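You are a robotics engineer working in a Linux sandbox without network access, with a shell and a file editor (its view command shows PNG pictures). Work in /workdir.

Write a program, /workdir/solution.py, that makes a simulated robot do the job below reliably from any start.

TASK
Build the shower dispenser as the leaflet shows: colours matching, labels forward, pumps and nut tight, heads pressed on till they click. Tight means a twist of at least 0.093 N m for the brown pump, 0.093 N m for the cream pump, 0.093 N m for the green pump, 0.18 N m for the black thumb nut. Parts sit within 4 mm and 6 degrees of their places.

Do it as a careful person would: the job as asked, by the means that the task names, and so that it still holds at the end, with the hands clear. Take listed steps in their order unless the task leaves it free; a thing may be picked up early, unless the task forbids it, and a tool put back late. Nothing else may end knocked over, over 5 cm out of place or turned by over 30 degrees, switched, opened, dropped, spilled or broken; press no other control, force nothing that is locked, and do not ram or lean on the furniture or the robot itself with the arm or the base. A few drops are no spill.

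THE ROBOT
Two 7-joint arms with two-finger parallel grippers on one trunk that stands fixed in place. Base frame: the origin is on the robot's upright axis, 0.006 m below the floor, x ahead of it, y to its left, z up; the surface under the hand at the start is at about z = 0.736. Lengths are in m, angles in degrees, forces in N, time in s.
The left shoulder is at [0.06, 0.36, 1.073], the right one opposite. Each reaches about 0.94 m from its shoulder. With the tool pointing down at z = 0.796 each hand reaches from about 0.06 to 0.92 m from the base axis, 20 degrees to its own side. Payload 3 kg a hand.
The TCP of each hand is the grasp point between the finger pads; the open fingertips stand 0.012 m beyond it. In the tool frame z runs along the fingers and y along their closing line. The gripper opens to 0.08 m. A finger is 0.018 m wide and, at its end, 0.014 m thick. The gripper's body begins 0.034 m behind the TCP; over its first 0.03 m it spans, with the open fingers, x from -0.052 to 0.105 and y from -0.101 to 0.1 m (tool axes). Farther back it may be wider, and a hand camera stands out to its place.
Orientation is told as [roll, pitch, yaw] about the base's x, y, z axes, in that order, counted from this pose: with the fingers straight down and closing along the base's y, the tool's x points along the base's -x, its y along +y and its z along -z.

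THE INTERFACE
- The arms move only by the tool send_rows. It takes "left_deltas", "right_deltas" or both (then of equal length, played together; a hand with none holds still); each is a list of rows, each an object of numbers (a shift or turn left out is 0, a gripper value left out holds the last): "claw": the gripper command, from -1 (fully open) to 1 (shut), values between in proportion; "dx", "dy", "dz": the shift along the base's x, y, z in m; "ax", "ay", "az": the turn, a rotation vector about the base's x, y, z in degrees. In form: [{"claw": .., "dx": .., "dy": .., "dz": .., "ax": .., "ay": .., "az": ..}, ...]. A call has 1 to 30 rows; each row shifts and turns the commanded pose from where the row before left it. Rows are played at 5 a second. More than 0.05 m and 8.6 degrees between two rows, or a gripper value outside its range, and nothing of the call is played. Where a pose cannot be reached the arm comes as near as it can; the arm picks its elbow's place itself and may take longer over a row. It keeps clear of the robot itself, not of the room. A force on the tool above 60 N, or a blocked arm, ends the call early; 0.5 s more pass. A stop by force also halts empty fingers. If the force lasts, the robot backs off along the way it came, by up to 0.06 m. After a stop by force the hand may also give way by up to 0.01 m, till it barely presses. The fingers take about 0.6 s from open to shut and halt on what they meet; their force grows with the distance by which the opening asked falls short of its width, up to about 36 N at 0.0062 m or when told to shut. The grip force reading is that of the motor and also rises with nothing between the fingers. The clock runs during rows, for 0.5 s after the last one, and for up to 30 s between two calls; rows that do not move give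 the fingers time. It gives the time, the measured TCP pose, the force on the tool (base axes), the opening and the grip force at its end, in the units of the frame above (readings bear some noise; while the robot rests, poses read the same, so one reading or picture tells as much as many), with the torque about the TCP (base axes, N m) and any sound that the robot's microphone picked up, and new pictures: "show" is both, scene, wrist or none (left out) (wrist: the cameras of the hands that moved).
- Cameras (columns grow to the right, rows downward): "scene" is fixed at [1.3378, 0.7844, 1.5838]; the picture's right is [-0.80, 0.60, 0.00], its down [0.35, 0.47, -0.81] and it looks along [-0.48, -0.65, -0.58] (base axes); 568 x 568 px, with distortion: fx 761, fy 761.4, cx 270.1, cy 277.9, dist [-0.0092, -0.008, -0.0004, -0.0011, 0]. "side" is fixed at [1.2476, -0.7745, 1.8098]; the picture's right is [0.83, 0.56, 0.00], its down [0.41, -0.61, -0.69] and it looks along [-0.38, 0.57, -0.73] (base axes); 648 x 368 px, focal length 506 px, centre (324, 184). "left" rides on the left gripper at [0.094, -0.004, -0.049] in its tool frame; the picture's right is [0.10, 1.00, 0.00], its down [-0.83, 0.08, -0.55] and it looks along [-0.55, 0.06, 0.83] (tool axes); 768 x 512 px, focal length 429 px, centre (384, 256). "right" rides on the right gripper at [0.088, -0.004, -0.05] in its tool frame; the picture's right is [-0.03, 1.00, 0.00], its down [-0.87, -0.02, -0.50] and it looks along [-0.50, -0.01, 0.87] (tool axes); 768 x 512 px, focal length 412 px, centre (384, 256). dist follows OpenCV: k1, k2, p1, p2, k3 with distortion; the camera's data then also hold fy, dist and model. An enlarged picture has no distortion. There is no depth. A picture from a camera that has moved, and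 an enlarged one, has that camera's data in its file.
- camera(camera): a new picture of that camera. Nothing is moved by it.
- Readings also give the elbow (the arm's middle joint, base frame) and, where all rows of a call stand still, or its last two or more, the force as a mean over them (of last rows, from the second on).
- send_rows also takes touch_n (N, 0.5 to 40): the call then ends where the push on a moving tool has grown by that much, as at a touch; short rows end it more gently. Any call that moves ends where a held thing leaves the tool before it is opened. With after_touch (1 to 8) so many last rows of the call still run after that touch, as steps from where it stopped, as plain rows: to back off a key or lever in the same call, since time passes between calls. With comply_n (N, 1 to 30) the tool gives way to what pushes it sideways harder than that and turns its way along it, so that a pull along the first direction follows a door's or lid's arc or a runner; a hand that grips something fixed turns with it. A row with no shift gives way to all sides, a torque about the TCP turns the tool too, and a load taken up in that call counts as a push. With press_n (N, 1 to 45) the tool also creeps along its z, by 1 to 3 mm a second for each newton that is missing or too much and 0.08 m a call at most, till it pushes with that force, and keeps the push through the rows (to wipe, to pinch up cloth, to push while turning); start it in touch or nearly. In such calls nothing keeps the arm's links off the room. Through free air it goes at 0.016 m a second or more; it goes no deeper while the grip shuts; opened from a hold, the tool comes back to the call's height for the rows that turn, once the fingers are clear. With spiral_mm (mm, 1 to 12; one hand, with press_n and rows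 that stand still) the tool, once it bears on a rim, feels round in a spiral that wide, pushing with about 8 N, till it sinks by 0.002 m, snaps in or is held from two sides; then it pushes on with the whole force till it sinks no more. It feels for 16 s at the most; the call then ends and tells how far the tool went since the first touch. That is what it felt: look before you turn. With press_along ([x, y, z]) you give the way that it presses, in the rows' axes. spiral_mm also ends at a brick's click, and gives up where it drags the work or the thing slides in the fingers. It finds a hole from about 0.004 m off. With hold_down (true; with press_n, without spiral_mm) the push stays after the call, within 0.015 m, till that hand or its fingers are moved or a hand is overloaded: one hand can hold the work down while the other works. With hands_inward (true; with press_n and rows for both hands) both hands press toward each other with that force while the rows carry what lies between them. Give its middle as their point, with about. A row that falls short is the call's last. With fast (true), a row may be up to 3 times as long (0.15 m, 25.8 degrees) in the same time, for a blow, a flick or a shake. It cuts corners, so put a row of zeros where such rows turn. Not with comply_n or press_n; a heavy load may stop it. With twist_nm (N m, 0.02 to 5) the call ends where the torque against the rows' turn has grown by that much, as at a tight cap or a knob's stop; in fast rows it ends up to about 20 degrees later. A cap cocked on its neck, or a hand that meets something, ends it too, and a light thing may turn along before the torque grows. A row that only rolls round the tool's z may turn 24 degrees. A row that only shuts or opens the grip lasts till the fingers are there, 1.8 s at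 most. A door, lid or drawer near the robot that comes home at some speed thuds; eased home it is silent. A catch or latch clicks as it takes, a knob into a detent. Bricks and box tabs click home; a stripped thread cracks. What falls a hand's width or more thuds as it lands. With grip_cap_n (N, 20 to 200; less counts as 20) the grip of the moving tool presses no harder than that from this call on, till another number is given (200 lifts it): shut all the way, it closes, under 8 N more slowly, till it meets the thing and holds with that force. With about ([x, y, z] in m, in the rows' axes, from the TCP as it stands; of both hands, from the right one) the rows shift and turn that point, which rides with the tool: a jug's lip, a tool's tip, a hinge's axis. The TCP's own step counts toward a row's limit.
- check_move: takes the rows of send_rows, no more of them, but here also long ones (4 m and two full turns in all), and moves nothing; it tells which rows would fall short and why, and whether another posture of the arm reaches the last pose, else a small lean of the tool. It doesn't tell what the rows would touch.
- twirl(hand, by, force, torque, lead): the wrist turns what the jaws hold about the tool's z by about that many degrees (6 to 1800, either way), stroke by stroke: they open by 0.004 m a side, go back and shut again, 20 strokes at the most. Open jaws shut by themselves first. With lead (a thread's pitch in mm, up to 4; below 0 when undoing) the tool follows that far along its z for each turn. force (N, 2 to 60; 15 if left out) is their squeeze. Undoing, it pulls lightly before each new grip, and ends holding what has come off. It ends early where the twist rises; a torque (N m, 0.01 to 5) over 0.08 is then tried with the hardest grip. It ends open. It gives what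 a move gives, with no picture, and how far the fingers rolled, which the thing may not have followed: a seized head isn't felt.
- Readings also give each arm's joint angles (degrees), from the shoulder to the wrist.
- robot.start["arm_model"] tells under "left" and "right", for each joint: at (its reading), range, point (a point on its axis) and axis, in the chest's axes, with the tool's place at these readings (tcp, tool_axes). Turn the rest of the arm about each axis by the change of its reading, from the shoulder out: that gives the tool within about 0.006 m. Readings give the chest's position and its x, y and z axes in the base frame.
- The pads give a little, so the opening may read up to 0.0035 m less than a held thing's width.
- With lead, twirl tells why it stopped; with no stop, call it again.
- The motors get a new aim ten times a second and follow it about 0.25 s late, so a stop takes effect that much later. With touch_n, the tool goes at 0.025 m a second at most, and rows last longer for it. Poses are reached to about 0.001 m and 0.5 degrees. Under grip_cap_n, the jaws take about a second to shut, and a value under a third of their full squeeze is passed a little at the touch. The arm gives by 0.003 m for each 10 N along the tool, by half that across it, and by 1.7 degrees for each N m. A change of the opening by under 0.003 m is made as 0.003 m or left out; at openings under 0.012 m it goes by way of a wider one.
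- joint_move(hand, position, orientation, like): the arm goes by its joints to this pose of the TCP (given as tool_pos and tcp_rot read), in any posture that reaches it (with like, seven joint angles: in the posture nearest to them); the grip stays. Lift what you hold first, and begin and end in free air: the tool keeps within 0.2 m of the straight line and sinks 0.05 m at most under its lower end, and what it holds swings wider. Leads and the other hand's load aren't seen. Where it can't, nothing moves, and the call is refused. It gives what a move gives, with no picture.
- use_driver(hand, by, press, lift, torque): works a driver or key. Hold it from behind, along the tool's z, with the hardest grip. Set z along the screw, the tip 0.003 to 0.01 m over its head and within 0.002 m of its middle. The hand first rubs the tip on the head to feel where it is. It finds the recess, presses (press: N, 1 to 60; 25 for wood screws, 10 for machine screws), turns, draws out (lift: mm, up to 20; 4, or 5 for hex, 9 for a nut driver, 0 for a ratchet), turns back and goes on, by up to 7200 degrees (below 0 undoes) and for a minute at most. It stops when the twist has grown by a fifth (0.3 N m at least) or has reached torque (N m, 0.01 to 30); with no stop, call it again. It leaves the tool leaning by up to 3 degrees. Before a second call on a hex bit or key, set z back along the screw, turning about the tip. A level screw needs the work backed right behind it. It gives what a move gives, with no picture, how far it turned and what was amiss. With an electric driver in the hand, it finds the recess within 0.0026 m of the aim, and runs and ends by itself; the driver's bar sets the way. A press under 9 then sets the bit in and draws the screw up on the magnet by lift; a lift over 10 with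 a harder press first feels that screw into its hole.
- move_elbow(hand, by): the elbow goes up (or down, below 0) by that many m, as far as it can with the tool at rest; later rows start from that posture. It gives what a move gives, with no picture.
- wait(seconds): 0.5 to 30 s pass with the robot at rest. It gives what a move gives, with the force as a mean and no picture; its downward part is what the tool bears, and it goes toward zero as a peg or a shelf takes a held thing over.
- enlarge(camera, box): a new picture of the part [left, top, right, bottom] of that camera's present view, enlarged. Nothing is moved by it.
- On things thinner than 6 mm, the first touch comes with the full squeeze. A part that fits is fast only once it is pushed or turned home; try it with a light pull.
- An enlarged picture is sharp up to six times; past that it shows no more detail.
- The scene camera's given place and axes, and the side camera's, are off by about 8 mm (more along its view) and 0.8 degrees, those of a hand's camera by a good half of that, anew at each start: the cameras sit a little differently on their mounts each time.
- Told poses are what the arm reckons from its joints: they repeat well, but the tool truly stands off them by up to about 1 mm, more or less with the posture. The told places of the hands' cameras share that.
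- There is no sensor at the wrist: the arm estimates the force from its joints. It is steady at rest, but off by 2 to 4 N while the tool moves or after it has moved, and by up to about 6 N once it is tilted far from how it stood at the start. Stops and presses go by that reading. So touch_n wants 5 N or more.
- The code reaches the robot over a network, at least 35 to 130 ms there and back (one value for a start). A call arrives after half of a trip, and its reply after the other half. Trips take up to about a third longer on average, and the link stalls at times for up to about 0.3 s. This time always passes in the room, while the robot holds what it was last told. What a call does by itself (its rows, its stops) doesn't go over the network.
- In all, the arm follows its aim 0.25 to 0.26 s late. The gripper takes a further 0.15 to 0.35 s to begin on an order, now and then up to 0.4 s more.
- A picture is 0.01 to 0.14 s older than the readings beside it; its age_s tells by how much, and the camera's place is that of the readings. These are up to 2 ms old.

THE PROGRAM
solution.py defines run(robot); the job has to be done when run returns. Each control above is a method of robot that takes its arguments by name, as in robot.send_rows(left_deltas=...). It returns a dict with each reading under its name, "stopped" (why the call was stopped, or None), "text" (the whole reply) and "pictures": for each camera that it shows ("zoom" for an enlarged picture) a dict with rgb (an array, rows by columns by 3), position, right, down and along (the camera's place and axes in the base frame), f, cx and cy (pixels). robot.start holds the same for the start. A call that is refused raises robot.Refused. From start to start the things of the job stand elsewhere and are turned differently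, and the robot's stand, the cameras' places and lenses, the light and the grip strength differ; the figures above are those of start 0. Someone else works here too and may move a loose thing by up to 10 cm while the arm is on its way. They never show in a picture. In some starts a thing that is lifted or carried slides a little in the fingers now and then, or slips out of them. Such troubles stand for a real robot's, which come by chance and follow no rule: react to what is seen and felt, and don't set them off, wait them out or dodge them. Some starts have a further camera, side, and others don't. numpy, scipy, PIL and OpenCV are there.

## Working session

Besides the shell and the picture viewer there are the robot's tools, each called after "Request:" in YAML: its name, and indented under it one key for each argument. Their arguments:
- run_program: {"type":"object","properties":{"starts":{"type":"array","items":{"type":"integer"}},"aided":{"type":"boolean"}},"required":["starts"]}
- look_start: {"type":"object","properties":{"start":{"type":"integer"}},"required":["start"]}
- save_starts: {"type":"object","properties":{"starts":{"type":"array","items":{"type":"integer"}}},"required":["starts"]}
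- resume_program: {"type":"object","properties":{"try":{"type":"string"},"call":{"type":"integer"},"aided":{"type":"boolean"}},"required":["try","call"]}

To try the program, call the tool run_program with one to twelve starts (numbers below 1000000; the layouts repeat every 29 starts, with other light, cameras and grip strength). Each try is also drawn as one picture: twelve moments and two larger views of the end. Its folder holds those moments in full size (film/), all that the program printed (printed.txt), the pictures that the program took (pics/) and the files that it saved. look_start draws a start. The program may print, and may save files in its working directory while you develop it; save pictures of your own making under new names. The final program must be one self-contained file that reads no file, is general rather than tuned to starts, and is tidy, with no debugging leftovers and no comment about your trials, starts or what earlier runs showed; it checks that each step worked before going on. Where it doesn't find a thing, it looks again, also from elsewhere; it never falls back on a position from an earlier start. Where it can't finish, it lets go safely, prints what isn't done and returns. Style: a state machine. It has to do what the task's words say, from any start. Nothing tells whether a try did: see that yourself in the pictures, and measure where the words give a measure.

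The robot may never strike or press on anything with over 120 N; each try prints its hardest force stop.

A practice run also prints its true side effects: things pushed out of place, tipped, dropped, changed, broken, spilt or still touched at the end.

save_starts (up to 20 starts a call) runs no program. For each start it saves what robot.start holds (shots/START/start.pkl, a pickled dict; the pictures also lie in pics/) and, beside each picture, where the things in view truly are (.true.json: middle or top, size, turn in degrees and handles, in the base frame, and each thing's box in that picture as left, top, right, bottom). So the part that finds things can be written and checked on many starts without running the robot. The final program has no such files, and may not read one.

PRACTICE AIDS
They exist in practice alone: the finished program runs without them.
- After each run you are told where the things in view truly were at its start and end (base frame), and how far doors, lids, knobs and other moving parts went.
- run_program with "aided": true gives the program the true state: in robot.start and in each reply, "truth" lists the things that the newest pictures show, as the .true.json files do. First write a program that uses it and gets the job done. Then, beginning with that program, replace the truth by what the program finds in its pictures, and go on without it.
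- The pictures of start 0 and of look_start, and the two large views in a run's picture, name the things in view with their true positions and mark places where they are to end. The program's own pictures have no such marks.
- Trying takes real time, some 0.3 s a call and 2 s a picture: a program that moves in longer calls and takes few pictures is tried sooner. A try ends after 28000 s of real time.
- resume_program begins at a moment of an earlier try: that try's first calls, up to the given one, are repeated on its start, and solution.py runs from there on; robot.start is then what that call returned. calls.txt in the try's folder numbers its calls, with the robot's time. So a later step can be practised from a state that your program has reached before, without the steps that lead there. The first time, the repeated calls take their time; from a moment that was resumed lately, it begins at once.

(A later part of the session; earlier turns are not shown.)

```bash
cd /workdir && cat src/f_plan.py src/g_job.py solution.py dev/exp.py dev/harness.py dev/sv.py
```

```text
from e_arm import *
# ---------------------------------------------------------------- planning

ALL_ROUND, SQUARE = np.arange(0, 360, 10), (0, 90, 180, 270)
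ANY_LEAN = np.arange(-170, 181, 10)

# Where the parts may be taken (mm, degrees): point, width, cost, directions of closing round the part's axis,
# leans of the tool away from that axis, and how far the middle of the pads may stay short of the point.
HOLDS = {
    "bottle": [((0, 0, MOUTH), 21.6, 0, ALL_ROUND, (0, -10, 10, -20, 20), (1, 2, 4))]
    + [((0, 0, z), 45, cost, SQUARE, np.arange(-130, 131, 10), (4, 14)) for z, cost in ((30, 1), (45, 0.6), (60, 0.6))],
    "pump": [((0, 0, 8.5), 29.7, 0, ALL_ROUND, ANY_LEAN, (2, 5))]
    + [((0, 0, z), width, cost, ALL_ROUND, ANY_LEAN, [3]) for z, width, cost in
       ((29, 13.1, 1.2), (37, 6.3, 1), (41, 6.3, 1.3), (-12, 11.3, 0.8), (-16, 11.3, 1.2), (-38, 3.8, 2), (-58, 3.8, 2.5))],
    "plate": [((x, LIP_Y, LIP), 2, (x / 60) ** 2, (0, 180), np.arange(-40, 41, 5), (-0.5, 0, 1, 2, 3))
              for x in (0, -31, 31, -55, 55, -78, 78)],
    "nut": [((0, 0, NUT / 2), 23.6, 0, ALL_ROUND, ANY_LEAN, (6, 8))],
    "head": [((0, 0, z), 24.1, cost, ALL_ROUND, ANY_LEAN, (2, 5, 7)) for z, cost in ((9.3, 0), (3, 0.6))]
    + [((0, -27, 14), 6.3, 1.5, (90, 270), ANY_LEAN, (2, 5))],
}
RISE = {"bottle": 0.055, "pump": 0.085, "plate": 0.045, "nut": 0.03, "head": 0.03}
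LEAST_GAP = 0.6 * MM


@dataclass
class Grips:
    """Poses of the tool in a part's own frame, each with its width, cost and lean."""
    poses: np.ndarray
    widths: np.ndarray
    costs: np.ndarray
    leans: np.ndarray

    def __getitem__(self, index):
        return Grips(self.poses[index], self.widths[index], self.costs[index], self.leans[index])


@dataclass
class Move:
    """One way to take a part and set it down. The ways are offsets of the tool from where it grips or lets go."""
    hand: Hand
    grip: Grips
    cost: float
    opening: float
    way_in: np.ndarray
    pick_posture: np.ndarray
    way_out: np.ndarray = None
    goal: np.ndarray = None
    way_down: np.ndarray = None
    way_back: np.ndarray = None
    place_posture: np.ndarray = None
    purpose: str = None


def grips_of(part, scale):
    found = []
    for point, width, cost, closings, leans, backs in HOLDS[part.kind]:
        closing, lean, back = box(closings, leans, backs).T
        poses = (shift(np.array(point) * scale) @ turn(Z, closing) @ turn(Y, lean) @ pose(TOOL_DOWN)
                 @ shift(np.outer(-back * MM, Z)))
        found.append((poses, np.full(len(back), width * scale), cost + 0.03 * (back - min(backs)), lean))
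    grips = Grips(*map(np.concatenate, zip(*found)))
    itself = Obstacles(part.shape.skin, lambda points: -1)
    return grips[tool_room(grips.poses, grips.widths + 2 * MM, itself) > LEAST_GAP]


def along(ways, step=0.012):
    """Offsets along ways that lead from zero through their corners."""
    corners = np.concatenate([np.zeros_like(ways[..., :1, :]), ways], -2)
    legs = [np.linspace(a, b, int(norm(b - a).max(initial=0) / step) + 2)[1:]
            for a, b in itertools.pairwise(np.moveaxis(corners, -2, 0))]
    return np.concatenate([corners[None, ..., 0, :]] + legs)


def way_room(tools, widths, ways, obstacles):
    """The least gap that the gripper leaves on a way from each pose."""
    room, widths = np.full(len(tools), Obstacles.FAR), np.broadcast_to(widths, len(tools))
    for offset in along(ways):
        hopeful = room > LEAST_GAP
        moved = (shift(offset) @ tools)[hopeful]
        room[hopeful] = np.minimum(room[hopeful], tool_room(moved, widths[hopeful], obstacles))
    return room


def ways_back(tools, widths, obstacles):
    """For each pose, a clear way between it and free air for the open gripper, and the gap on that way."""
    back = -tools[:, :3, 2]
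    ways, room = np.zeros((len(tools), 1, 3)), np.zeros(len(tools))
    for direction in (back, back * 0 + Z, unit(back * [1, 1, 0.15])):
        todo = room <= LEAST_GAP
        ways[todo, 0] = 0.05 * direction[todo]
        room[todo] = way_room(tools[todo], np.broadcast_to(widths, len(tools))[todo], ways[todo], obstacles)
    return ways, room


def follow(hand, tools, postures, ways, obstacles):
    """The postures at the ends of ways from these poses, and which ways the arm can go."""
    able = np.ones(len(tools), bool)
    for offset in along(ways, 0.04)[1:]:
        postures, reached = hand.chain.solve(shift(offset) @ tools, postures)
        able &= reached & (hand.chain.strain(postures) < 1.2) & (hand.limb_room(postures, obstacles) > 3 * MM)
    return postures, able


def tightness(room):
    return np.where(room > LEAST_GAP, 1.5 * np.exp(-room / (2.5 * MM)), np.inf)


class Planner:
    """Finds a hand, a grip and clear ways to take one part from where it lies to one of several goals."""

    def __init__(self, scene, hands, part, grips):
        self.scene, self.part, self.others = scene, part, scene.obstacles(without=[part])
        self.shoulders = np.array([hand.chain.points[0] for hand in hands])
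        self.exits = self._exits()
        self.picks = self._picks(hands, grips)

    def _exits(self):
        """Ways on which the part itself comes free."""
        ways = [np.array([0.01 * Z, 0.06 * Z])]
        ways += [np.array([0.01 * (Z + side), 0.05 * (Z + side)]) for side in 0.6 * compass(ALL_ROUND[::3])]
        ways += [np.array([0.004 * Z + 0.002 * side, 0.02 * Z + length * side])
                 for length in (0.06, 0.12) for side in compass(ALL_ROUND[::2])]
        part, exits = self.part, []
        if part.kind == "pump" and tilt(part.pose) < 25:
            return [np.outer([0.01, RISE["pump"]], part.pose[:3, 2])]
        skin = apply(part.pose, thinned(part.shape.skin, 0.004))
        for way in ways:
            gaps = self.scene.clearance(skin + along(np.vstack([way, way[-1] + 0.06 * Z]), 0.006)[:, None], [part])
            if gaps.min() > min(gaps[0], 0) - 0.5 * MM and gaps[-3:].min() > 5 * MM and gaps[5:].min() > MM:
                exits.append((norm(way[-1, :2]) - 8 * gaps.mean(), way))
        return [way for _, way in sorted(exits, key=lambda item: item[0])[:10]]

    def _picks(self, hands, grips):
        everything = self.scene.obstacles()
        grips = grips[angle((self.part.pose @ grips.poses)[:, :3, 2], -Z) < 72]
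        grips = grips[tool_room(self.part.pose @ grips.poses, grips.widths + 5 * MM, self.others) > LEAST_GAP]
        tools, count = self.part.pose @ grips.poses, len(grips.costs)
        costs, openings, ways_in = np.full(count, np.inf), np.zeros(count), np.zeros((count, 1, 3))
        for spare, extra in ((0.012, 0), (0.005, 0.6)):
            todo = np.isinf(costs)
            openings[todo] = grips.widths[todo] + spare
            ways_in[todo], room = ways_back(tools[todo], openings[todo], everything)
            costs[todo] = tightness(room) + extra
        ways_out, stuck = np.zeros((count, 2, 3)), np.isfinite(costs)
        for way in self.exits:
            ways_out[stuck] = way
            stuck[stuck] = way_room(tools[stuck], grips.widths[stuck], way, self.others) <= LEAST_GAP
        costs += grips.costs + (angle(tools[:, :3, 2], -Z) / 70) ** 2 + np.where(stuck, np.inf, 0)
        keep, picks = np.flatnonzero(np.isfinite(costs)), []
        for hand in hands:
            postures, strain = hand.reach(tools[keep], self.others)
            index, postures, strain = (values[np.isfinite(strain)] for values in (keep, postures, strain))
            if len(index):
                above, able = follow(hand, tools[index], postures, ways_in[index], self.others)
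                able &= follow(hand, tools[index], postures, ways_out[index], self.others)[1]
                picks += [Move(hand, grips[k], costs[k] + extra, openings[k], ways_in[k], posture, ways_out[k])
                          for k, extra, posture in zip(index[able], strain[able], above[able])]
        return picks

    def plan(self, goals, goal_costs, rise, dislike):
        """The cheapest move to any of the goals, or None. dislike(grip) adds to a grip's cost."""
        ranked = sorted(((pick.cost + dislike(pick.grip), pick) for pick in self.picks), key=lambda item: item[0])
        best, tried, way_down = None, set(), np.array([rise * Z])
        for cost, pick in ranked:
            if cost + (0.3 + 0.03 * len(tried)) >= (best.cost if best else np.inf) or len(tried) > 150:
                break
            hand, grip = pick.hand, pick.grip
            likeness_key = grip.poses[2] if self.part.kind in ("pump", "nut") else grip.poses[:3, :3]
            key = (hand.name, *likeness_key.round(3).ravel())
            if key in tried:
                continue
            tried.add(key)
            tools = goals @ grip.poses
            lean = angle(tools[:, :3, 2], -Z)
            keep = np.flatnonzero((lean < 92) & hand.near(tools))
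            ways, room = ways_back(tools[keep], grip.widths + 8 * MM, self.others)
            keep, ways, room = (values[room > LEAST_GAP] for values in (keep, ways, room))
            room = np.minimum(room, way_room(tools[keep], grip.widths, way_down, self.others))
            total = cost + goal_costs[keep] + tightness(room) + (lean[keep] / 90) ** 2
            order = np.argsort(total)[:min(60, np.isfinite(total).sum())]
            if len(order):
                keep, ways = keep[order], ways[order]
                postures, strain = hand.reach(tools[keep], self.others)
                above, able = follow(hand, tools[keep], postures, way_down, self.others)
                able &= follow(hand, tools[keep], postures, ways, self.others)[1]
                total = np.where(able, total[order] + strain, np.inf)
                total += 0.08 * np.abs(above - pick.pick_posture).max(1)
                k = total.argmin()
                if total[k] < (best.cost if best else np.inf):
                    best = replace(pick, cost=total[k], goal=goals[keep[k]], way_down=way_down, way_back=ways[k],
                                   place_posture=above[k])
        return best

    def spots(self, radius):
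        """Free places on the board, roomy and near the holder, with their costs."""
        scene, inset = self.scene, radius / MM + 12
        cells = scene.at(box(np.arange(BOARD_X[0] + inset, BOARD_X[1] - inset, 10),
                             np.arange(BOARD_Y[0] + inset, BOARD_Y[1] - inset, 10), [0]))
        standing = self.others.tree.data[self.others.tree.data[:, 2] > cells[0, 2] + MM]
        room = cKDTree(standing[:, :2]).query(cells[:, :2])[0] - radius
        stretch = [norm((cells - shoulder)[:, :2]) for shoulder in self.shoulders]
        seat_side = np.argmin(norm(self.shoulders - scene.fixture.pose[:3, 3]))
        costs = 2 * np.exp(-room / 0.025) + 25 * np.clip(stretch[seat_side] - 0.72, 0, None)
        costs += 3 * np.clip(stretch[1 - seat_side] - 0.75, 0, None) + 0.2 * scene.random.random(len(cells))
        costs[room < 0.008], found = np.inf, []
        while len(found) < 6 and np.isfinite(costs.min()):
            found.append((cells[costs.argmin()], costs.min()))
            costs[norm(cells - found[-1][0]) < 0.07] = np.inf
        return found

    def to_rest(self, lies, dislike, drops=(0,)):
        """A move that lays the part on a free spot, in one of these orientations."""
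        part, goals, costs = self.part, [], []
        for lie in lies:
            turned = turn(Z, ALL_ROUND[::3]) @ pose(lie[:3, :3]) @ shift(-part.shape.middle)
            corners = apply(turned[0], part.shape.corners)
            for (spot, cost), drop in itertools.product(self.spots(min(norm(corners[:, :2]).max(), 0.042)), drops):
                places = shift(spot + Z * (drop - corners[:, 2].min())) @ turned
                skins = apply(places, thinned(part.shape.skin, 0.006))
                free = (self.others.gaps(skins + 0.012 * Z, 0.0) > 0.0105) & (self.others.gaps(skins + 0.04 * Z, 0.0) > 0.01)
                goals += list(places[free])
                costs += [cost + 100 * drop] * free.sum()
        return self.plan(np.array(goals), np.array(costs), 0.04, dislike) if goals else None

    def to_seat(self, seat):
        kind = self.part.kind
        goals = seat @ turn(Z, np.arange(0, 360, 15) if kind in ("pump", "nut") else [0])
        if kind == "nut" and tilt(self.part.pose) > 90:
            goals = goals @ about(self.part.core, turn(X, 180))

        def dislike(grip):
            lean = min(abs(grip.leans), 180 - abs(grip.leans)) if kind == "nut" else abs(grip.leans)
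            most = {"bottle": 20, "pump": 60, "plate": 10, "nut": 0, "head": 30}[kind]
            weak = grip.costs > (0.5 if kind != "bottle" else 1) or (kind == "pump" and grip.leans < 0)
            return np.inf if lean > most or weak else lean / 60

        return self.plan(goals, np.zeros(len(goals)), RISE[kind], dislike)

    def to_rack(self):
        holes = self.scene.at(RACK_HOLES)
        pumps = [body for body in self.scene.bodies([self.part]) if isinstance(body, Part)]
        others = cKDTree(np.vstack([apply(body.pose, body.shape.skin) for body in pumps])[:, :2])
        holes = holes[others.query(holes[:, :2])[0] > 6 * MM]
        drop, spin, hole = box((1, 8, 24), np.arange(0, 360, 20), range(len(holes))).reshape(-1, 3).T
        goals = shift(holes[hole.astype(int)] + np.outer(drop * MM, Z)) @ turn(Z, spin)
        return self.plan(goals, drop / 20, RISE["pump"] - 0.01, lambda grip: 1.0 * (grip.leans < 0))

    def options(self, seat):
        """Moves that bring the part nearer to its seat, the most direct first, with what they are for."""
        part, slope = self.part, tilt(self.part.pose)
        yield "seat", self.to_seat(seat)
        if part.kind == "pump":
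            yield "rack", self.to_rack()
        else:
            upright = turn(X, 180 * (part.kind == "nut" and slope > 90))
            yield "rest", self.to_rest([upright], lambda grip: 0, (0, 0.005, 0.011))
        if part.kind == "head" and slope > 120:
            yield "rest", self.to_rest(turn(X, -90) @ turn(Z, [-30, 30]), lambda grip: 0, (0, 0.005, 0.011))
        yield "rest", self.aside()

    def aside(self):
        """A move that lays the part on a free spot much as it lies now."""
        lies = self.part.lies()[:, None] @ turn(Z, {"bottle": SQUARE, "plate": [0], "head": [0]}.get(self.part.kind, ALL_ROUND))
        lies = lies.reshape(-1, 4, 4)
        lies = lies[np.abs(wrap(tilt(lies), 90)) < 10]
        return self.to_rest([lies[angle(lies[:, 2, :3], self.part.pose[2, :3]).argmin()]], lambda grip: 0, (0, 0.004))
from f_plan import *
# ---------------------------------------------------------------- the job

STEPS = ("bottle", "pump", "plate", "nut", "head")


class Eyes:
    """Takes the cameras to where they see what is wanted."""

    def __init__(self, robot, scene, hands):
        self.robot, self.scene, self.hands = robot, scene, hands
        self.fixed = {}

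    def survey(self, board):
        """Views of the board from above, by both hands."""
        views = []
        board = board if board[1, 0] > 0 else board @ turn(Z, 180)
        for hand, side in zip(self.hands, (1, -1)):
            for x, y in ((0.36, 0.17), (0.12, 0.17), (0.12, -0.15), (0.36, -0.15)):
                offsets = box((0, 0.07 * side, 0.14 * side), (0, 0.06, 0.12), [0])
                tools, costs = hand.aims(apply(board, offsets + [x * side, y, 0.42]), apply(board, 0.9 * x * side * X))
                costs = costs + 8 * norm(offsets)[:, None] + 0.5 * np.abs(tools[..., :3, 0] @ board[:3, 0])
                choice = hand.choose(tools.reshape(-1, 4, 4), costs.ravel())
                if choice:
                    hand.travel(*choice[1:])
                    views.append(hand.picture())
            hand.park()
        return views

    def calibrate_fixed(self):
        for name in ("scene", "side"):
            if name in self.robot.start["pictures"]:
                first = self.robot.start["pictures"][name]
                height, width = first["rgb"].shape[:2]
                view = View(self.robot.enlarge(camera=name, box=[0, 0, width, height])["pictures"]["zoom"])
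                view.blinds = [Balls(self.hands)]
                calibrate(self.scene.fixture, [view], [], (35, 25, 18, 12, 8, 5, 4))
                if agreement(self.scene.fixture, [view], reach=4 * MM) > 0.55:
                    self.fixed[name] = self.scene.balance(view)
        return list(self.fixed.values())

    def from_afar(self, points):
        """Enlarged views of these points from the fixed cameras that can see them."""
        views, blinds = [], [Balls(self.hands)]
        for name, whole in self.fixed.items():
            whole.blinds = blinds
            if whole.sees(points, self.scene.furniture).mean() > 0.15:
                views.append(View(enlarged(self.robot, name, whole.pose, points), whole.mount))
                views[-1].blinds = blinds
        return [self.scene.balance(view) for view in views]

    def go_to_see(self, target, directions, costs, distances=(0.22, 0.3, 0.4), subject=None, hands=None):
        """Points a hand's camera at the target from one of these directions. Gives that hand, or None."""
        others = self.scene.bodies([subject])
        eyes = (target + np.multiply.outer(distances, directions)).reshape(-1, 3)
        costs = np.add.outer(3 * np.array(distances), costs).ravel()
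        clear = np.array([not any(body.hides(target[None], eye, 3 * MM)[0] for body in others) for eye in eyes])
        choices = []
        for hand in (hands or self.hands) if clear.any() else ():
            tools, leans = hand.aims(eyes[clear], target)
            choice = hand.choose(tools.reshape(-1, 4, 4), (0.5 * leans + costs[clear, None]).ravel())
            if choice:
                choices.append((choice[0] + 0.3 * hand.parked, hand, choice[1:]))
        if not choices:
            return None
        _, hand, goal = min(choices, key=lambda choice: choice[0])
        hand.travel(*goal)
        return hand


def bearings(headings, slants):
    """Directions with these headings, so many degrees off the vertical; and both angles for each."""
    heading_, slant, _ = box(headings, slants, [0]).T
    return compass(heading_) * np.sin(np.radians(slant))[:, None] + np.outer(np.cos(np.radians(slant)), Z), heading_, slant


class Job:
    """The state machine. Each state is a method that does one thing, checks it and returns the next state."""

    def __init__(self, robot):
        self.robot, self.scene = robot, Scene()
        self.hands = [Hand(robot, name, self.scene) for name in HANDS]
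        self.hands[0].other, self.hands[1].other = self.hands[::-1]
        self.eyes = Eyes(robot, self.scene, self.hands)
        self.done, self.part, self.move = set(), None, None

    def survey(self):
        scene = self.scene
        board = find_board([View(picture) for picture in self.robot.start["pictures"].values()])
        for hand in self.hands:
            hand.slide(shift(Z * (1.15 - hand.pose[2, 3])) @ hand.pose, 0.04, claw=-0.25)
        for hand in self.hands:
            hand.park()
        views = self.eyes.survey(board)
        scene.furnish(*find_fixture(board, views))
        views = [scene.balance(view) for view in views]
        afar = self.eyes.calibrate_fixed()
        scene.furniture += filter(None, [find_leaflet(scene.table, views + afar), find_basket(scene.table, views + afar)])
        for part in scene.parts.values():
            scene.find(part, views)
        self.grips = {part.kind: grips_of(part, scene.unit) for part in scene.parts.values() if part.colour not in COLOURS[1:]}
import sys; sys.path[:0]=['/workdir/src','/workdir/dev']
from exp import *
def run(robot):
    quiet(); job=restore(robot,'/workdir/runs/011_start28/ck_89.pkl'); S=job.scene
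    p=S.parts['bottle','brown']; p.pose=shift([0.645,-0.173,S.fixture.pose[2,3]])@turn(Z,-55)
    m=plan(job,p); h=m.hand; pick(job,p,m); carry(job,p,m); inhand(job,h)
    tool=m.goal@inverse(h.hold); h.slide(shift(Z*0.041)@tool)
    h.slide(shift(-Z*0.004)@tool,0.005,touch_n=8); print('above seat',(h.pose[:3,3]-tool[:3,3])/MM)
    release(job,m); check(job,h,p); p.pose=S.seat(p)
    for c in COLOURS: S.parts['bottle',c].pose=S.seat(S.parts['bottle',c])
    p=S.parts['pump','brown']; old=p.centre; vs=[]
    for hd in (90,270):
        d,a,b=bearings([hd-30,hd,hd+30],[25,35]); h=job.eyes.go_to_see(old,d,0*a,subject=p); vs.append(h.picture())
    S.find(p,vs,old,0.1)
    m=plan(job,p); h=m.hand; pick(job,p,m); carry(job,p,m); inhand(job,h)
    for k,v in enumerate(job.eyes.from_afar(apply(p.pose,p.shape.corners))): ov(job,f'afar{k}',v)
    tool=m.goal@inverse(h.hold); h.slide(shift(Z*0.07)@tool); h.slide(tool,0.005,touch_n=6); release(job,m); check(job,h,p)
    m=plan(job,p); h=m.hand; pick(job,p,m); carry(job,p,m); b=S.parts['bottle','brown']; v=inhand(job,h,[apply(b.pose,b.shape.solids[1])])
    fit(b,[v],(3,2,1),S.bodies([b]),LEVEL); terr(job,b); ov(job,'b',v)
    goal=m.goal.copy(); goal[:2,3]=b.pose[:2,3]
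    tool=goal@inverse(h.hold); h.slide(shift(Z*0.075)@tool); h.slide(shift(Z*0.025)@tool,0.01); v=inhand(job,h,[apply(b.pose,b.shape.solids[1])])
    fit(b,[v],(3,2,1),S.bodies([b]),LEVEL); terr(job,b); ov(job,'b',v); goal[:2,3]=b.pose[:2,3]; tool=goal@inverse(h.hold);  h.slide(shift(Z*0.012)@tool,0.01)
    job.move=m; checkpoint(job,'pump above')
    h.slide(shift(-Z*0.012)@tool,0.002,touch_n=6); terr(job,p,'touch'); print('height',(p.pose[2,3]-b.pose[2,3])/S.unit)
    for k in range(2):
        r=job.robot.twirl(hand=h.name,by=900,force=20,torque=0.13,lead=3); h.note(r); print(r['text'][-500:]); ov(job,'tw',h.picture(apply(p.pose,p.shape.solids[0]))); terr(job,p,'twirl')
import sys; sys.path[:0]=['/workdir/src','/workdir/dev']
from g_job import *
from harness import *
TN={'bottle':'dispenser bottle','pump':'pump','head':'pump head'}
def tname(p): return {'plate':'lock plate','nut':'black thumb nut'}.get(p.kind) or f'{p.colour} {TN[p.kind]}'
def ov(job,tag,view): overlay(globals(),f'{job.robot.n:03d}_{tag}',view,job.scene.bodies())
def terr(job,p,tag=''):
    t=job.robot.truth[tname(p)]; S=job.scene
    print(tag,p.name,'err',((p.middle-t['centre'])/MM).round(1),'yaw',round(wrap(heading(p.pose[:3,0])-t['yaw']),1),'tilt',tilt(p.pose).round(1),t.get('tilt'),'true origin',((apply(inverse(S.fixture.pose),t['centre'])-p.shape.middle)/S.unit).round(1))
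def plan(job,p):
    S=job.scene
    if p.kind in('pump','nut') and 20<tilt(p.pose)<160: p.pose=frame(p.pose[:3,2],Z,p.pose[:3,3])
    P=Planner(S,job.hands,p,job.grips[p.kind])
    why,m=next(((w,m) for w,m in P.options(shift(Z*PERCH[p.kind]*S.unit)@S.seat(p)) if m),(None,None))
    print('PLAN',p.name,why,m and (m.hand.name,m.grip.leans,m.grip.widths,round(m.cost,1))); m.purpose=why
    return m
def pick(job,p,m):
    S,h=job.scene,m.hand
    h.travel(m.pick_posture,shift(m.way_in[-1])@p.pose@m.grip.poses); h.jaws(m.opening)
    v=h.picture(apply(p.pose,p.shape.corners)); terr(job,p,'before')
    fit(p,[v],(4,2,1),S.bodies([p]),freedom=(0.003,0.003,1e-4,0.003,0.003,0.1)); terr(job,p,'hover %.2f'%S.credit(p,[v])); ov(job,'hover',v)
    h.slide(p.pose@m.grip.poses,0.01,touch_n=10); h.jaws(0)
    h.load,h.hold=p,inverse(h.pose)@p.pose; t=h.pose
    for w in m.way_out: h.slide(shift(w)@t)
    inhand(job,h)
def inhand(job,h,extra=()):
    p=h.load; S=job.scene
    v=h.picture(np.vstack([apply(p.pose,p.shape.corners),*extra])); h0=h.hold
    fit(p,[v],(5,3,2,1,0.6),S.bodies([p]),freedom=(0.003,0.001,0.003,0.02,0.1,0.05),axes=h.pose[:3,:3]); h.hold=inverse(h.pose)@p.pose
    terr(job,p,'inhand %.2f %s'%(S.credit(p,[v]),(difference(h0,h.hold)*([1e3]*3+[57.3]*3)).round(1))); ov(job,'hand',v)
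    return v
def carry(job,p,m):
    h=m.hand; h.travel(m.place_posture,shift(m.way_down[-1])@m.goal@inverse(h.hold))
def release(job,m):
    h=m.hand; h.load=None; h.jaws(m.grip.widths+8*MM); h.slide(shift(m.way_back[-1])@h.pose)
def check(job,h,p):
    S=job.scene; v=h.picture(apply(p.pose,p.shape.corners)); fit(p,[v],(5,3,2,1),S.bodies([p])); terr(job,p,'after %.2f'%S.credit(p,[v])); ov(job,'after',v)
"""dev only: logging wrapper round the robot, checkpoints, overlays"""
import numpy; numpy.set_printoptions(suppress=True,legacy='1.25',linewidth=200)
import pickle,time,json,os,re,sys,cv2,numpy as np
class Logged:
    def __init__(s,robot):
        s.r=robot; s.start=robot.start; s.Refused=robot.Refused; s.n=0; s.truth={t['name']:t for t in robot.start.get('truth',[])}
    def __getstate__(s): return {'start':s.start,'n':s.n,'truth':s.truth}
    def __setstate__(s,d): s.__dict__.update(d)
    def __getattr__(s,name):
        if name.startswith('_') or name=='r': raise AttributeError(name)
        def call(**k):
            s.n+=1
            r=getattr(s.r,name)(**k)
            s.truth.update({t['name']:t for t in r.get('truth') or []})
            h=k.get('hand') or ('left' if 'left_deltas' in k else 'right' if 'right_deltas' in k else None)
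            if h and (name!='joint_move' or r['stopped']):
                rows=k.get(h+'_deltas',[]); d=[round(1000*sum(x.get(a,0) for x in rows),1) for a in ('dx','dy','dz')]
                opt={a:b for a,b in k.items() if not a.endswith('deltas') and a not in('hand','like','position','orientation')}
                if rows and 'claw' in rows[0]: opt['w']=round(40*(1-rows[0]['claw']),1)
                extra=[l for l in r['text'].splitlines() if l.strip() and not re.match(r'(left|right|stopped|clock|chest|truth|Played \d+ of|played)',l)]
                print(f"   #{s.n} {h[0]} {name[:5]} {d if any(d) else ''} {opt or ''} z {r[h+'_tool_pos'][2]:.4f} F {r[h+'_ft_force']} Tz {r[h+'_ft_torque'][2]} w {1000*r[h+'_gripper_width']:.1f} g {r[h+'_grip_force']} {'STOP '+re.sub(r'; the commanded.*|stopped in | \(.* hand\)','',r['stopped']).replace('the force on the tool changed by as much as was asked','touch') if r['stopped'] else ''} | {' '.join(extra)[:260]}".replace("'",''),flush=True)
            return r
        return call
def overlay(ns,name,view,bodies,others=None):
    img=view.rgb.copy()
    for b in bodies:
        if b.pose is None: continue
        t=ns['Trace'](b,view,bodies if others is None else others,4000)
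        for p in view.project(ns['apply'](b.pose,b.shape.points[t.index]))[0]: cv2.circle(img,tuple(np.round(p*8).astype(int).tolist()),7,(255,0,255),-1,cv2.LINE_AA,3)
    os.makedirs('ov',exist_ok=True); cv2.imwrite(f'ov/{name}.jpg',img[...,::-1],[cv2.IMWRITE_JPEG_QUALITY,92])
def checkpoint(job,tag):
    pickle.dump(job,open(f'ck_{job.robot.n}.pkl','wb')); print('CHECKPOINT',job.robot.n,tag,flush=True)
def restore(robot,path):
    job=pickle.load(open(path,'rb')); job.robot.r=robot; job.robot.Refused=robot.Refused
    r=robot.wait(seconds=0.5); job.robot.n+=1
    for h in job.hands: h.note(r)
    return job

def quiet():
    sys.stdout=open('log.txt','w',buffering=1)
import sys,pickle,time,os; sys.path[:0]=['/workdir/src','/workdir/tools']
from common import *
from d_scene import *
def load(s):
    B,log,T,st=pickle.load(open(sorted(glob.glob(f'/workdir/runs/*_start{s}/survey.pkl'))[-1],'rb'))
    mounts={h:Mount() for h in HANDS}
    views=[View(p,mounts[h],tool,0.08) for h,p,tool,q in log]
    for v,l in zip(views,log): v.hand=l[0]
    return B,views,T,st,mounts
def draw(view,bodies,others=None,img=None,col=(255,0,255),k=1):
    img=cv2.resize(view.rgb,None,fx=k,fy=k,interpolation=cv2.INTER_CUBIC) if img is None else img
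    for b in bodies:
        t=Trace(b,view,bodies if others is None else others,3000)
        px=view.project(apply(b.pose,b.shape.points[t.index]))[0]
        for p in np.round((px+0.5)*k-0.5).astype(int): img[p[1],p[0]]=col
    return img
def ready(s):
    B,views,T,st,mounts=load(s)
    P,sc,ms,sl=pickle.load(open(f'/workdir/cache/fix{s}.pkl','rb'))
    for h in ms: mounts[h].pose=ms[h]
    for v,k in zip(views,sl): v.slack=k
    F=Body(fixture_shape(sc),P)
    S=Scene(); S.furnish(F,sc)
    for v in views: S.balance(v)
    return S,views,T,st
def ref(s,sc):
    out,lf,bk=pickle.load(open(f'/workdir/cache/ref{s}.pkl','rb'))
    return {k:Body(PART_SHAPES[k[0]](sc),p) for k,p in out.items()}
```

```bash
cd /workdir && cat dev/t12.py dev/t10.py tools/par.sh tools/sheet.py tools/common.py; cat shots/0/pics/*scene.true.json | head -80; ls runs/011_start28 runs/012_start28
```

```text
# offline planning over the layouts
from sv import *
from f_plan import *
class Rb: pass
for s in map(int,sys.argv[1:]):
    S,views,T,st=ready(s); R=ref(s,S.unit/MM); t0=time.time()
    S.furniture+=[b for b in (find_leaflet(S.table,views),find_basket(S.table,views)) if b]
    for k,b in R.items(): S.parts[k[0],k[1] or {'plate':'steel','nut':'black'}[k[0]]].pose=b.pose
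    rb=Rb(); rb.start=st; H=[Hand(rb,h,S) for h in HANDS]; o=[]
    for kind in ('bottle','pump','plate','nut','head'):
        ps=[p for p in S.parts.values() if p.kind==kind]; G=grips_of(ps[0],S.unit)
        for p in ps:
            seat=S.seat(p); txt=p.colour[0]+kind[:2]+':'
            for n in range(4):
                if kind in('pump','nut') and 20<tilt(p.pose)<160: p.pose=frame(p.pose[:3,2],Z,p.pose[:3,3])
                P=Planner(S,H,p,G)
                why,m=next(((w,m) for w,m in P.options(shift(Z*PERCH[kind]*S.unit)@seat) if m),(None,None))
                if not m: txt+='FAIL(%d,%d)'%(len(P.exits),len(P.picks)); break
                txt+='%s%s%d/%.1f,'%(m.hand.name[0].upper(),{'seat':'','rack':'k','rest':'r'}[why],m.grip.leans,m.cost)
                if why=='seat': break
                p.pose=m.goal.copy()
                p.pose[2,3]-= apply(p.pose,p.shape.corners)[:,2].min()-S.fixture.pose[2,3] if why=='rest' else p.pose[2,3]-S.at(RACK_HOLES[0])[2]
            p.pose=seat
            if not(n==0 and m and m.cost<2): o.append(txt)
    print(s,'%.0fs'%(time.time()-t0),*o,flush=True)
from sv import *
def err(p,r):
    d=norm(apply(p.pose,p.core)-apply(r.pose,p.core))/MM; a=angle(p.pose[:3,2],r.pose[:3,2])
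    if p.kind=='nut': a=min(a,180-a)
    if p.kind in('head','plate'): a=np.degrees(norm(difference(p.pose,r.pose)[3:]))
    if p.kind=='bottle': a=min(np.degrees(norm(difference(p.pose,r.pose@turn(Z,k))[3:])) for k in (0,90,180,270))
    return d,a
if __name__=='__main__':
  for s in map(int,sys.argv[1:]):
    S,views,T,st=ready(s); R=ref(s,S.unit/MM); t0=time.time()
    R={(k[0],k[1] or {'plate':'steel','nut':'black'}[k[0]]):b for k,b in R.items()}
    S.furniture+=[b for b in (find_leaflet(S.table,views),find_basket(S.table,views)) if b]
    o=[]
    for k,p in S.parts.items():
        if not S.find(p,views): o.append(f'[{p.name} NONE]'); continue
        d,a=err(p,R[k]); o.append('%d'%(100*S.credit(p,views))+(f'[{p.name} {d:.1f} {a:.0f}]' if d>1.5 or a>7 else ''))
    print(s,'%.0fs'%(time.time()-t0),*o,flush=True)
#!/bin/bash
# par.sh script args...: split args over two processes
export OPENBLAS_NUM_THREADS=1; f=$1; shift; a=("$@"); n=$(( (${#a[@]}+1)/2 ))
python $f "${a[@]:0:$n}" > /tmp/o1 2>&1 & python $f "${a[@]:$n}" > /tmp/o2 2>&1; wait; cat /tmp/o1 /tmp/o2
import sys,glob,cv2,numpy as np
# sheet.py ncol scale files...
nc,k=int(sys.argv[1]),float(sys.argv[2]); ims=[]
for f in sys.argv[3:]:
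    i=cv2.imread(f); i=cv2.resize(i,None,fx=k,fy=k,interpolation=cv2.INTER_AREA); cv2.putText(i,f.split('/')[-1][:-4],(4,14),0,0.5,(0,255,255),1); ims.append(i)
h=max(i.shape[0] for i in ims); w=max(i.shape[1] for i in ims); G=np.zeros((-(-len(ims)//nc)*h,nc*w,3),np.uint8)
for n,i in enumerate(ims): G[n//nc*h:n//nc*h+i.shape[0],n%nc*w:n%nc*w+i.shape[1]]=i
cv2.imwrite('/workdir/v/a.png',G)
import pickle, json, glob, numpy as np, cv2
def start(s): return pickle.load(open(f'/workdir/shots/{s}/start.pkl','rb'))
def truth(s):
    T={}
    for f in glob.glob(f'/workdir/shots/{s}/pics/*.true.json'):
        for t in json.load(open(f))['things']:
            T[t['name']]=t
    return T
def save(name,rgb): cv2.imwrite('/workdir/v/'+name,np.ascontiguousarray(rgb[...,::-1]) if rgb.ndim==3 else rgb)
def grid(ims,nc):
    h=max(i.shape[0] for i in ims); w=max(i.shape[1] for i in ims)
    nr=(len(ims)+nc-1)//nc
    G=np.zeros((nr*h,nc*w,3),np.uint8)
    for k,i in enumerate(ims):
        if i.ndim==2: i=np.dstack([i]*3)
        G[k//nc*h:k//nc*h+i.shape[0],k%nc*w:k%nc*w+i.shape[1]]=i
    return G
{"time_s": 0.0, "things": [{"name": "brown dispenser bottle", "centre": [0.706, -0.244, 0.791], "size": [0.045, 0.045, 0.092], "yaw": 164.0, "tilt": 0, "foot_top_z": [0.745, 0.837], "box": [210, 220, 240, 269]}, {"name": "cream dispenser bottle", "centre": [0.661, -0.431, 0.759], "size": [0.045, 0.045, 0.092], "yaw": -171.0, "tilt": 90, "foot_top_z": [0.736, 0.781], "box": [176, 193, 217, 230]}, {"name": "green dispenser bottle", "centre": [0.763, -0.188, 0.791], "size": [0.045, 0.045, 0.092], "yaw": -144.0, "tilt": 0, "foot_top_z": [0.745, 0.837], "box": [200, 244, 232, 297]}, {"name": "lock plate", "centre": [0.885, -0.047, 0.753], "size": [0.178, 0.083, 0.016], "yaw": -122.0, "tilt": 0, "foot_top_z":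 [0.745, 0.761], "box": [173, 314, 228, 398]}, {"name": "brown pump", "centre": [0.794, 0.072, 0.76], "size": [0.03, 0.03, 0.109], "yaw": -75.0, "tilt": 90, "foot_top_z": [0.745, 0.775], "box": [276, 344, 297, 392]}, {"name": "cream pump", "centre": [0.581, 0.054, 0.751], "size": [0.03, 0.03, 0.109], "yaw": 37.0, "tilt": 90, "foot_top_z": [0.736, 0.766], "box": [373, 296, 392, 320]}, {"name": "green pump", "centre": [0.597, 0.198, 0.76], "size": [0.03, 0.03, 0.109], "yaw": -72.0, "tilt": 90, "foot_top_z": [0.745, 0.775], "box": [426, 337, 445, 386]}, {"name": "black thumb nut", "centre": [0.88, 0.155, 0.744], "size": [0.024, 0.024, 0.015], "yaw": -157.0, "tilt": 0, "foot_top_z": [0.736, 0.751], "box": [268, 421, 285, 438]}, {"name": "brown pump head", "centre": [0.71, 0.221, 0.754], "size": [0.024, 0.051, 0.019], "yaw": -96.0, "tilt": 0, "foot_top_z": [0.745, 0.764], "box": [378, 392, 407, 415]}, {"name": "cream pump head", "centre": [0.724, 0.287, 0.754], "size": [0.024, 0.051, 0.019], "yaw": -102.0, "tilt": 0, "foot_top_z": [0.745, 0.764], "box": [401, 424, 433, 446]}, {"name": "green pump head", "centre": [0.727, 0.145, 0.754], "size": [0.024, 0.051, 0.019], "yaw": 70.0, "tilt": 0, "foot_top_z": [0.745, 0.764], "box": [336, 368, 368, 386]}, {"name": "shower dispenser leaflet", "centre": [0.452, -0.058, 0.86], "size": [0.391, 0.179, 0.247], "yaw": 96.0, "tilt": 0, "foot_top_z": [0.736, 0.984], "box": [286, 109, 505, 335]}, {"name": "dispenser holder", "centre": [0.709, -0.029, 0.805], "size": [0.206, 0.103, 0.12], "yaw": 96.0, "tilt": 0, "foot_top_z": [0.745, 0.865], "box": [234, 256, 355, 363]}, {"name": "dispenser work board", "centre": [0.739, -0.026, 0.775], "size": [0.693, 0.281, 0.078], "yaw": 96.0, "tilt": 0, "foot_top_z": [0.736, 0.814], "box": [100, 222, 500,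 501]}]}runs/011_start28:
calls.txt
ck_28.pkl
ck_89.pkl
film
film.png
ov
pics
printed.txt
solution.py

runs/012_start28:
calls.txt
ck_152.pkl
film
film.png
log.txt
ov
pics
printed.txt
solution.py
```

View /workdir/start0/pics/000_scene.png

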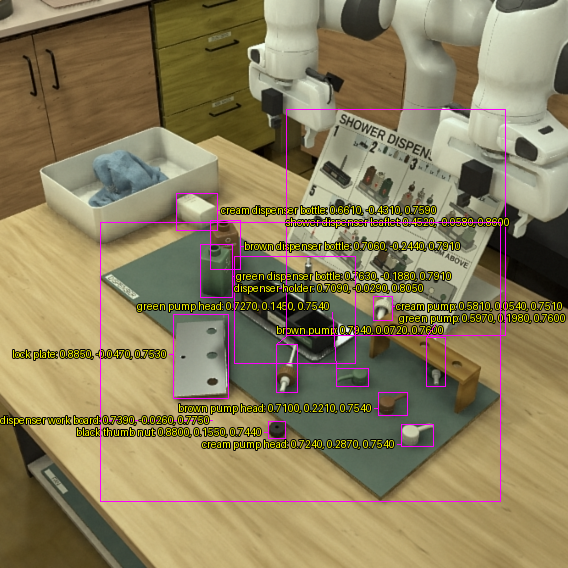

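```bash
cd /workdir && ls runs/00[4-7]*/pics | head -80; ls runs/012_start28/ov; cat runs/012_start28/log.txt | cut -c1-260 | tail -50
```

```text
runs/004_start0/pics:
000_left.json
000_left.png
000_right.json
000_right.png
000_scene.json
000_scene.png
000_side.json
000_side.png

runs/005_start0/pics:
000_left.json
000_left.png
000_right.json
000_right.png
000_scene.json
000_scene.png
000_side.json
000_side.png
005_left.json
005_left.png
007_left.json
007_left.png
009_left.json
009_left.png
010_zoom.json
010_zoom.png
013_left.json
013_left.png
014_zoom.json
014_zoom.png
016_left.json
016_left.png
017_zoom.json
017_zoom.png
019_left.json
019_left.png
020_zoom.json
020_zoom.png
023_left.json
023_left.png
024_zoom.json
024_zoom.png
026_left.json
026_left.png
027_zoom.json
027_zoom.png
030_left.json
030_left.png
031_zoom.json
031_zoom.png
033_left.json
033_left.png
036_right.json
036_right.png
038_right.json
038_right.png
041_right.json
041_right.png
042_zoom.json
042_zoom.png
044_right.json
044_right.png
045_zoom.json
045_zoom.png
048_right.json
048_right.png
049_zoom.json
049_zoom.png
051_right.json
051_right.png
052_scene.json
052_scene.png
054_right.json
054_right.png
055_scene.json
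055_scene.png
057_right.json
057_right.png
058_scene.json
093_hover.jpg
098_hand.jpg
101_hand.jpg
106_after.jpg
116_hover.jpg
121_hand.jpg
126_hand.jpg
128_afar0.jpg
128_afar1.jpg
133_after.jpg
139_hover.jpg
144_hand.jpg
148_b.jpg
148_hand.jpg
151_b.jpg
151_hand.jpg
155_tw.jpg
157_tw.jpg
before brown pump err [1.3 7.8 5.3] yaw -82.9 tilt 31.3 0 true origin [297.6  50.6  69.4]
hover 0.48 brown pump err [0.7 8.4 5.2] yaw -82.4 tilt 31.3 0 true origin [297.6  50.6  69.4]
   #140 r send_ [0.8, 18.2, -46.6] {touch_n: 10} z 0.8237 F [0.7, 1.6, 0.5] Tz 0.05 w 41.3 g 0.0  | 
   #141 r send_  {w: 0.0} z 0.8244 F [-0.2, 2.4, 1.1] Tz 0.0 w 28.4 g 34.0  | 
   #142 r send_ [0.0, 6.0, 10.0]  z 0.8326 F [0.4, -3.5, -3.2] Tz -0.01 w 28.4 g 33.9  | 
   #143 r send_ [-0.1, 26.1, 41.8]  z 0.8763 F [-0.3, -0.4, -0.6] Tz 0.02 w 28.4 g 34.5  | 
inhand 0.39 [ 0.6  0.4 -1.4  0.2  8.2 -0.2] brown pump err [ 0.1 13.7  4.5] yaw -83.4 tilt 23.3 21 true origin [322.   49.9 123.2]
inhand 0.52 [ 6.2 -0.7  0.2  0.  19.1 -0.1] brown pump err [ 1.6  5.3 -0.3] yaw -82.3 tilt 19.3 44 true origin [-77.2  -7.9 183.2]
 brown bottle err [-0.5 -1.3  0.9] yaw -0.5 tilt 0.0 0 true origin [-61.  -10.4   7. ]
   #149 r send_ [-1.8, 1.7, -8.9]  z 0.9237 F [0.8, 1.7, -0.3] Tz 0.09 w 28.3 g 33.9  | 
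   #150 r send_ [0.2, 0.2, -50.5]  z 0.8743 F [0.1, -1.9, 4.2] Tz 0.09 w 28.4 g 34.1  | 
inhand 0.58 [ 3.  -0.  -1.6  0.4  0.6 -0.6] brown pump err [0.1 3.  0.9] yaw -82.9 tilt 1.2 29 true origin [-71.1  -9.1 122.2]
 brown bottle err [-0.4  1.  -0.1] yaw 3.5 tilt 0.0 3 true origin [-59.  -10.4   8. ]
   #152 r send_ [0.6, 9.5, -14.7]  z 0.8641 F [2.2, -3.8, 10.2] Tz 0.21 w 28.3 g 34.1  | 
CHECKPOINT 152 pump above
   #153 r send_ [-2.1, -0.4, -28.5] {touch_n: 6} z 0.8603 F [1.1, 1.0, 0.8] Tz 0.13 w 28.2 g 34.3 STOP row 5: touch | 
touch brown pump err [ 3.3 11.5 -9.2] yaw -87.6 tilt 0.2 60 true origin [-68.   -7.1 118.2]
height 100.95202702924576
   #154 r twirl  {by: 900, force: 20, torque: 0.13, lead: 3} z 0.8596 F [0.1, 1.3, -0.3] Tz 0.18 w 0.0 g 0.0 STOP the grip shut on nothing | fingers rolled: 115.0 strokes: 2
ght_tool_pos: [0.679, -0.076, 0.8596]
right_tcp_rot: [-15.3, -8.9, 138.9]
right_ft_force: [0.1, 1.3, -0.3]
right_mean force: [0.07, 1.38, -0.29]
right_ft_torque: [-0.12, 0.1, 0.18]
right_gripper_width: 0.0
right_grip_force: 0.0
right_joint angles: [-3.2, 38.7, 28.0, 105.0, -3.4, 30.8, -117.0]
right_elbow: [0.3159, -0.336, 1.274]
chest position: [-0.0, -0.0002, 1.073]
chest axes: [[1.0, 0.0, 0.0], [0.0, 1.0, 0.0], [0.0, 0.0, 1.0]]
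fingers rolled: 115.0
strokes: 2
stopped: the grip shut on nothing
twirl brown pump err [73.1 91.3 84. ] yaw -94.6 tilt 18.0 86 true origin [-141.5   56.    24.7]
   #156 r twirl  {by: 900, force: 20, torque: 0.13, lead: 3} z 0.8596 F [0.1, 1.5, -0.3] Tz 0.19 w 0.0 g 0.0 STOP the jaws are shut, and hold nothing | fingers rolled: 0.0 strokes: 0
l_pos: [0.679, -0.076, 0.8596]
right_tcp_rot: [-15.3, -8.9, 138.9]
right_ft_force: [0.1, 1.5, -0.3]
right_mean force: [0.06, 1.4, -0.3]
right_ft_torque: [-0.13, 0.1, 0.19]
right_gripper_width: 0.0
right_grip_force: 0.0
right_joint angles: [-3.2, 38.7, 28.0, 105.0, -3.4, 30.8, -117.0]
right_elbow: [0.3159, -0.336, 1.274]
chest position: [-0.0, -0.0002, 1.073]
chest axes: [[1.0, 0.0, 0.0], [0.0, 1.0, 0.0], [0.0, 0.0, 1.0]]
fingers rolled: 0.0
strokes: 0
stopped: the jaws are shut, and hold nothing
twirl brown pump err [73.1 91.3 84. ] yaw -94.6 tilt 18.0 86 true origin [-141.5   56.    24.7]
```

```bash
cd /workdir && python tools/sheet.py 3 0.65 runs/005_start0/pics/0{10,14,17,20,24,27,31,42,45}_zoom.png
```

```text
(no output)
```

View /workdir/v/a.png

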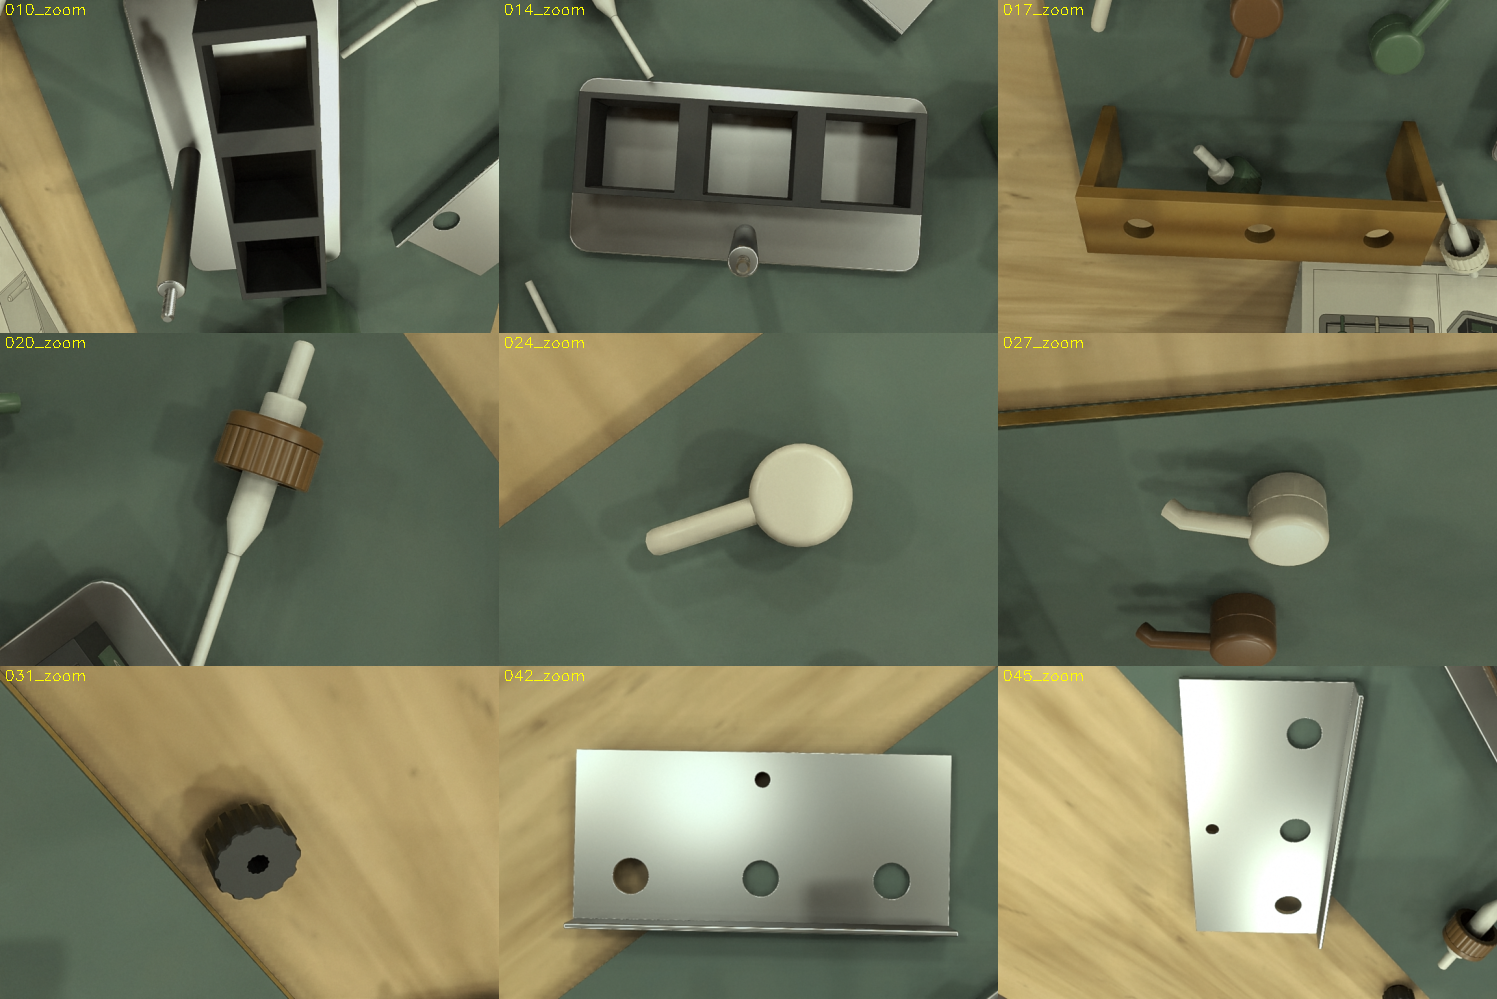

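```bash
cd /workdir && ls runs/006_start0/pics/*zoom.png runs/007_start0/pics/*zoom.png runs/003*/pics/*.png; python tools/sheet.py 3 0.65 $(ls runs/006_start0/pics/*zoom.png runs/003*/pics/*zoom.png| head -9)
```

```text
runs/003_start20/pics/000_left.png
runs/003_start20/pics/000_right.png
runs/003_start20/pics/000_scene.png
runs/003_start20/pics/000_side.png
runs/003_start20/pics/001_zoom.png
runs/003_start20/pics/002_zoom.png
runs/003_start20/pics/003_zoom.png
runs/003_start20/pics/004_zoom.png
runs/003_start20/pics/005_zoom.png
runs/003_start20/pics/006_zoom.png
runs/006_start0/pics/005_zoom.png
runs/006_start0/pics/006_zoom.png
runs/006_start0/pics/008_zoom.png
runs/006_start0/pics/009_zoom.png
runs/006_start0/pics/012_zoom.png
runs/006_start0/pics/022_zoom.png
runs/006_start0/pics/036_zoom.png
runs/006_start0/pics/039_zoom.png
runs/006_start0/pics/043_zoom.png
runs/006_start0/pics/047_zoom.pngls: cannot access 'runs/007_start0/pics/*zoom.png': No such file or directory
```

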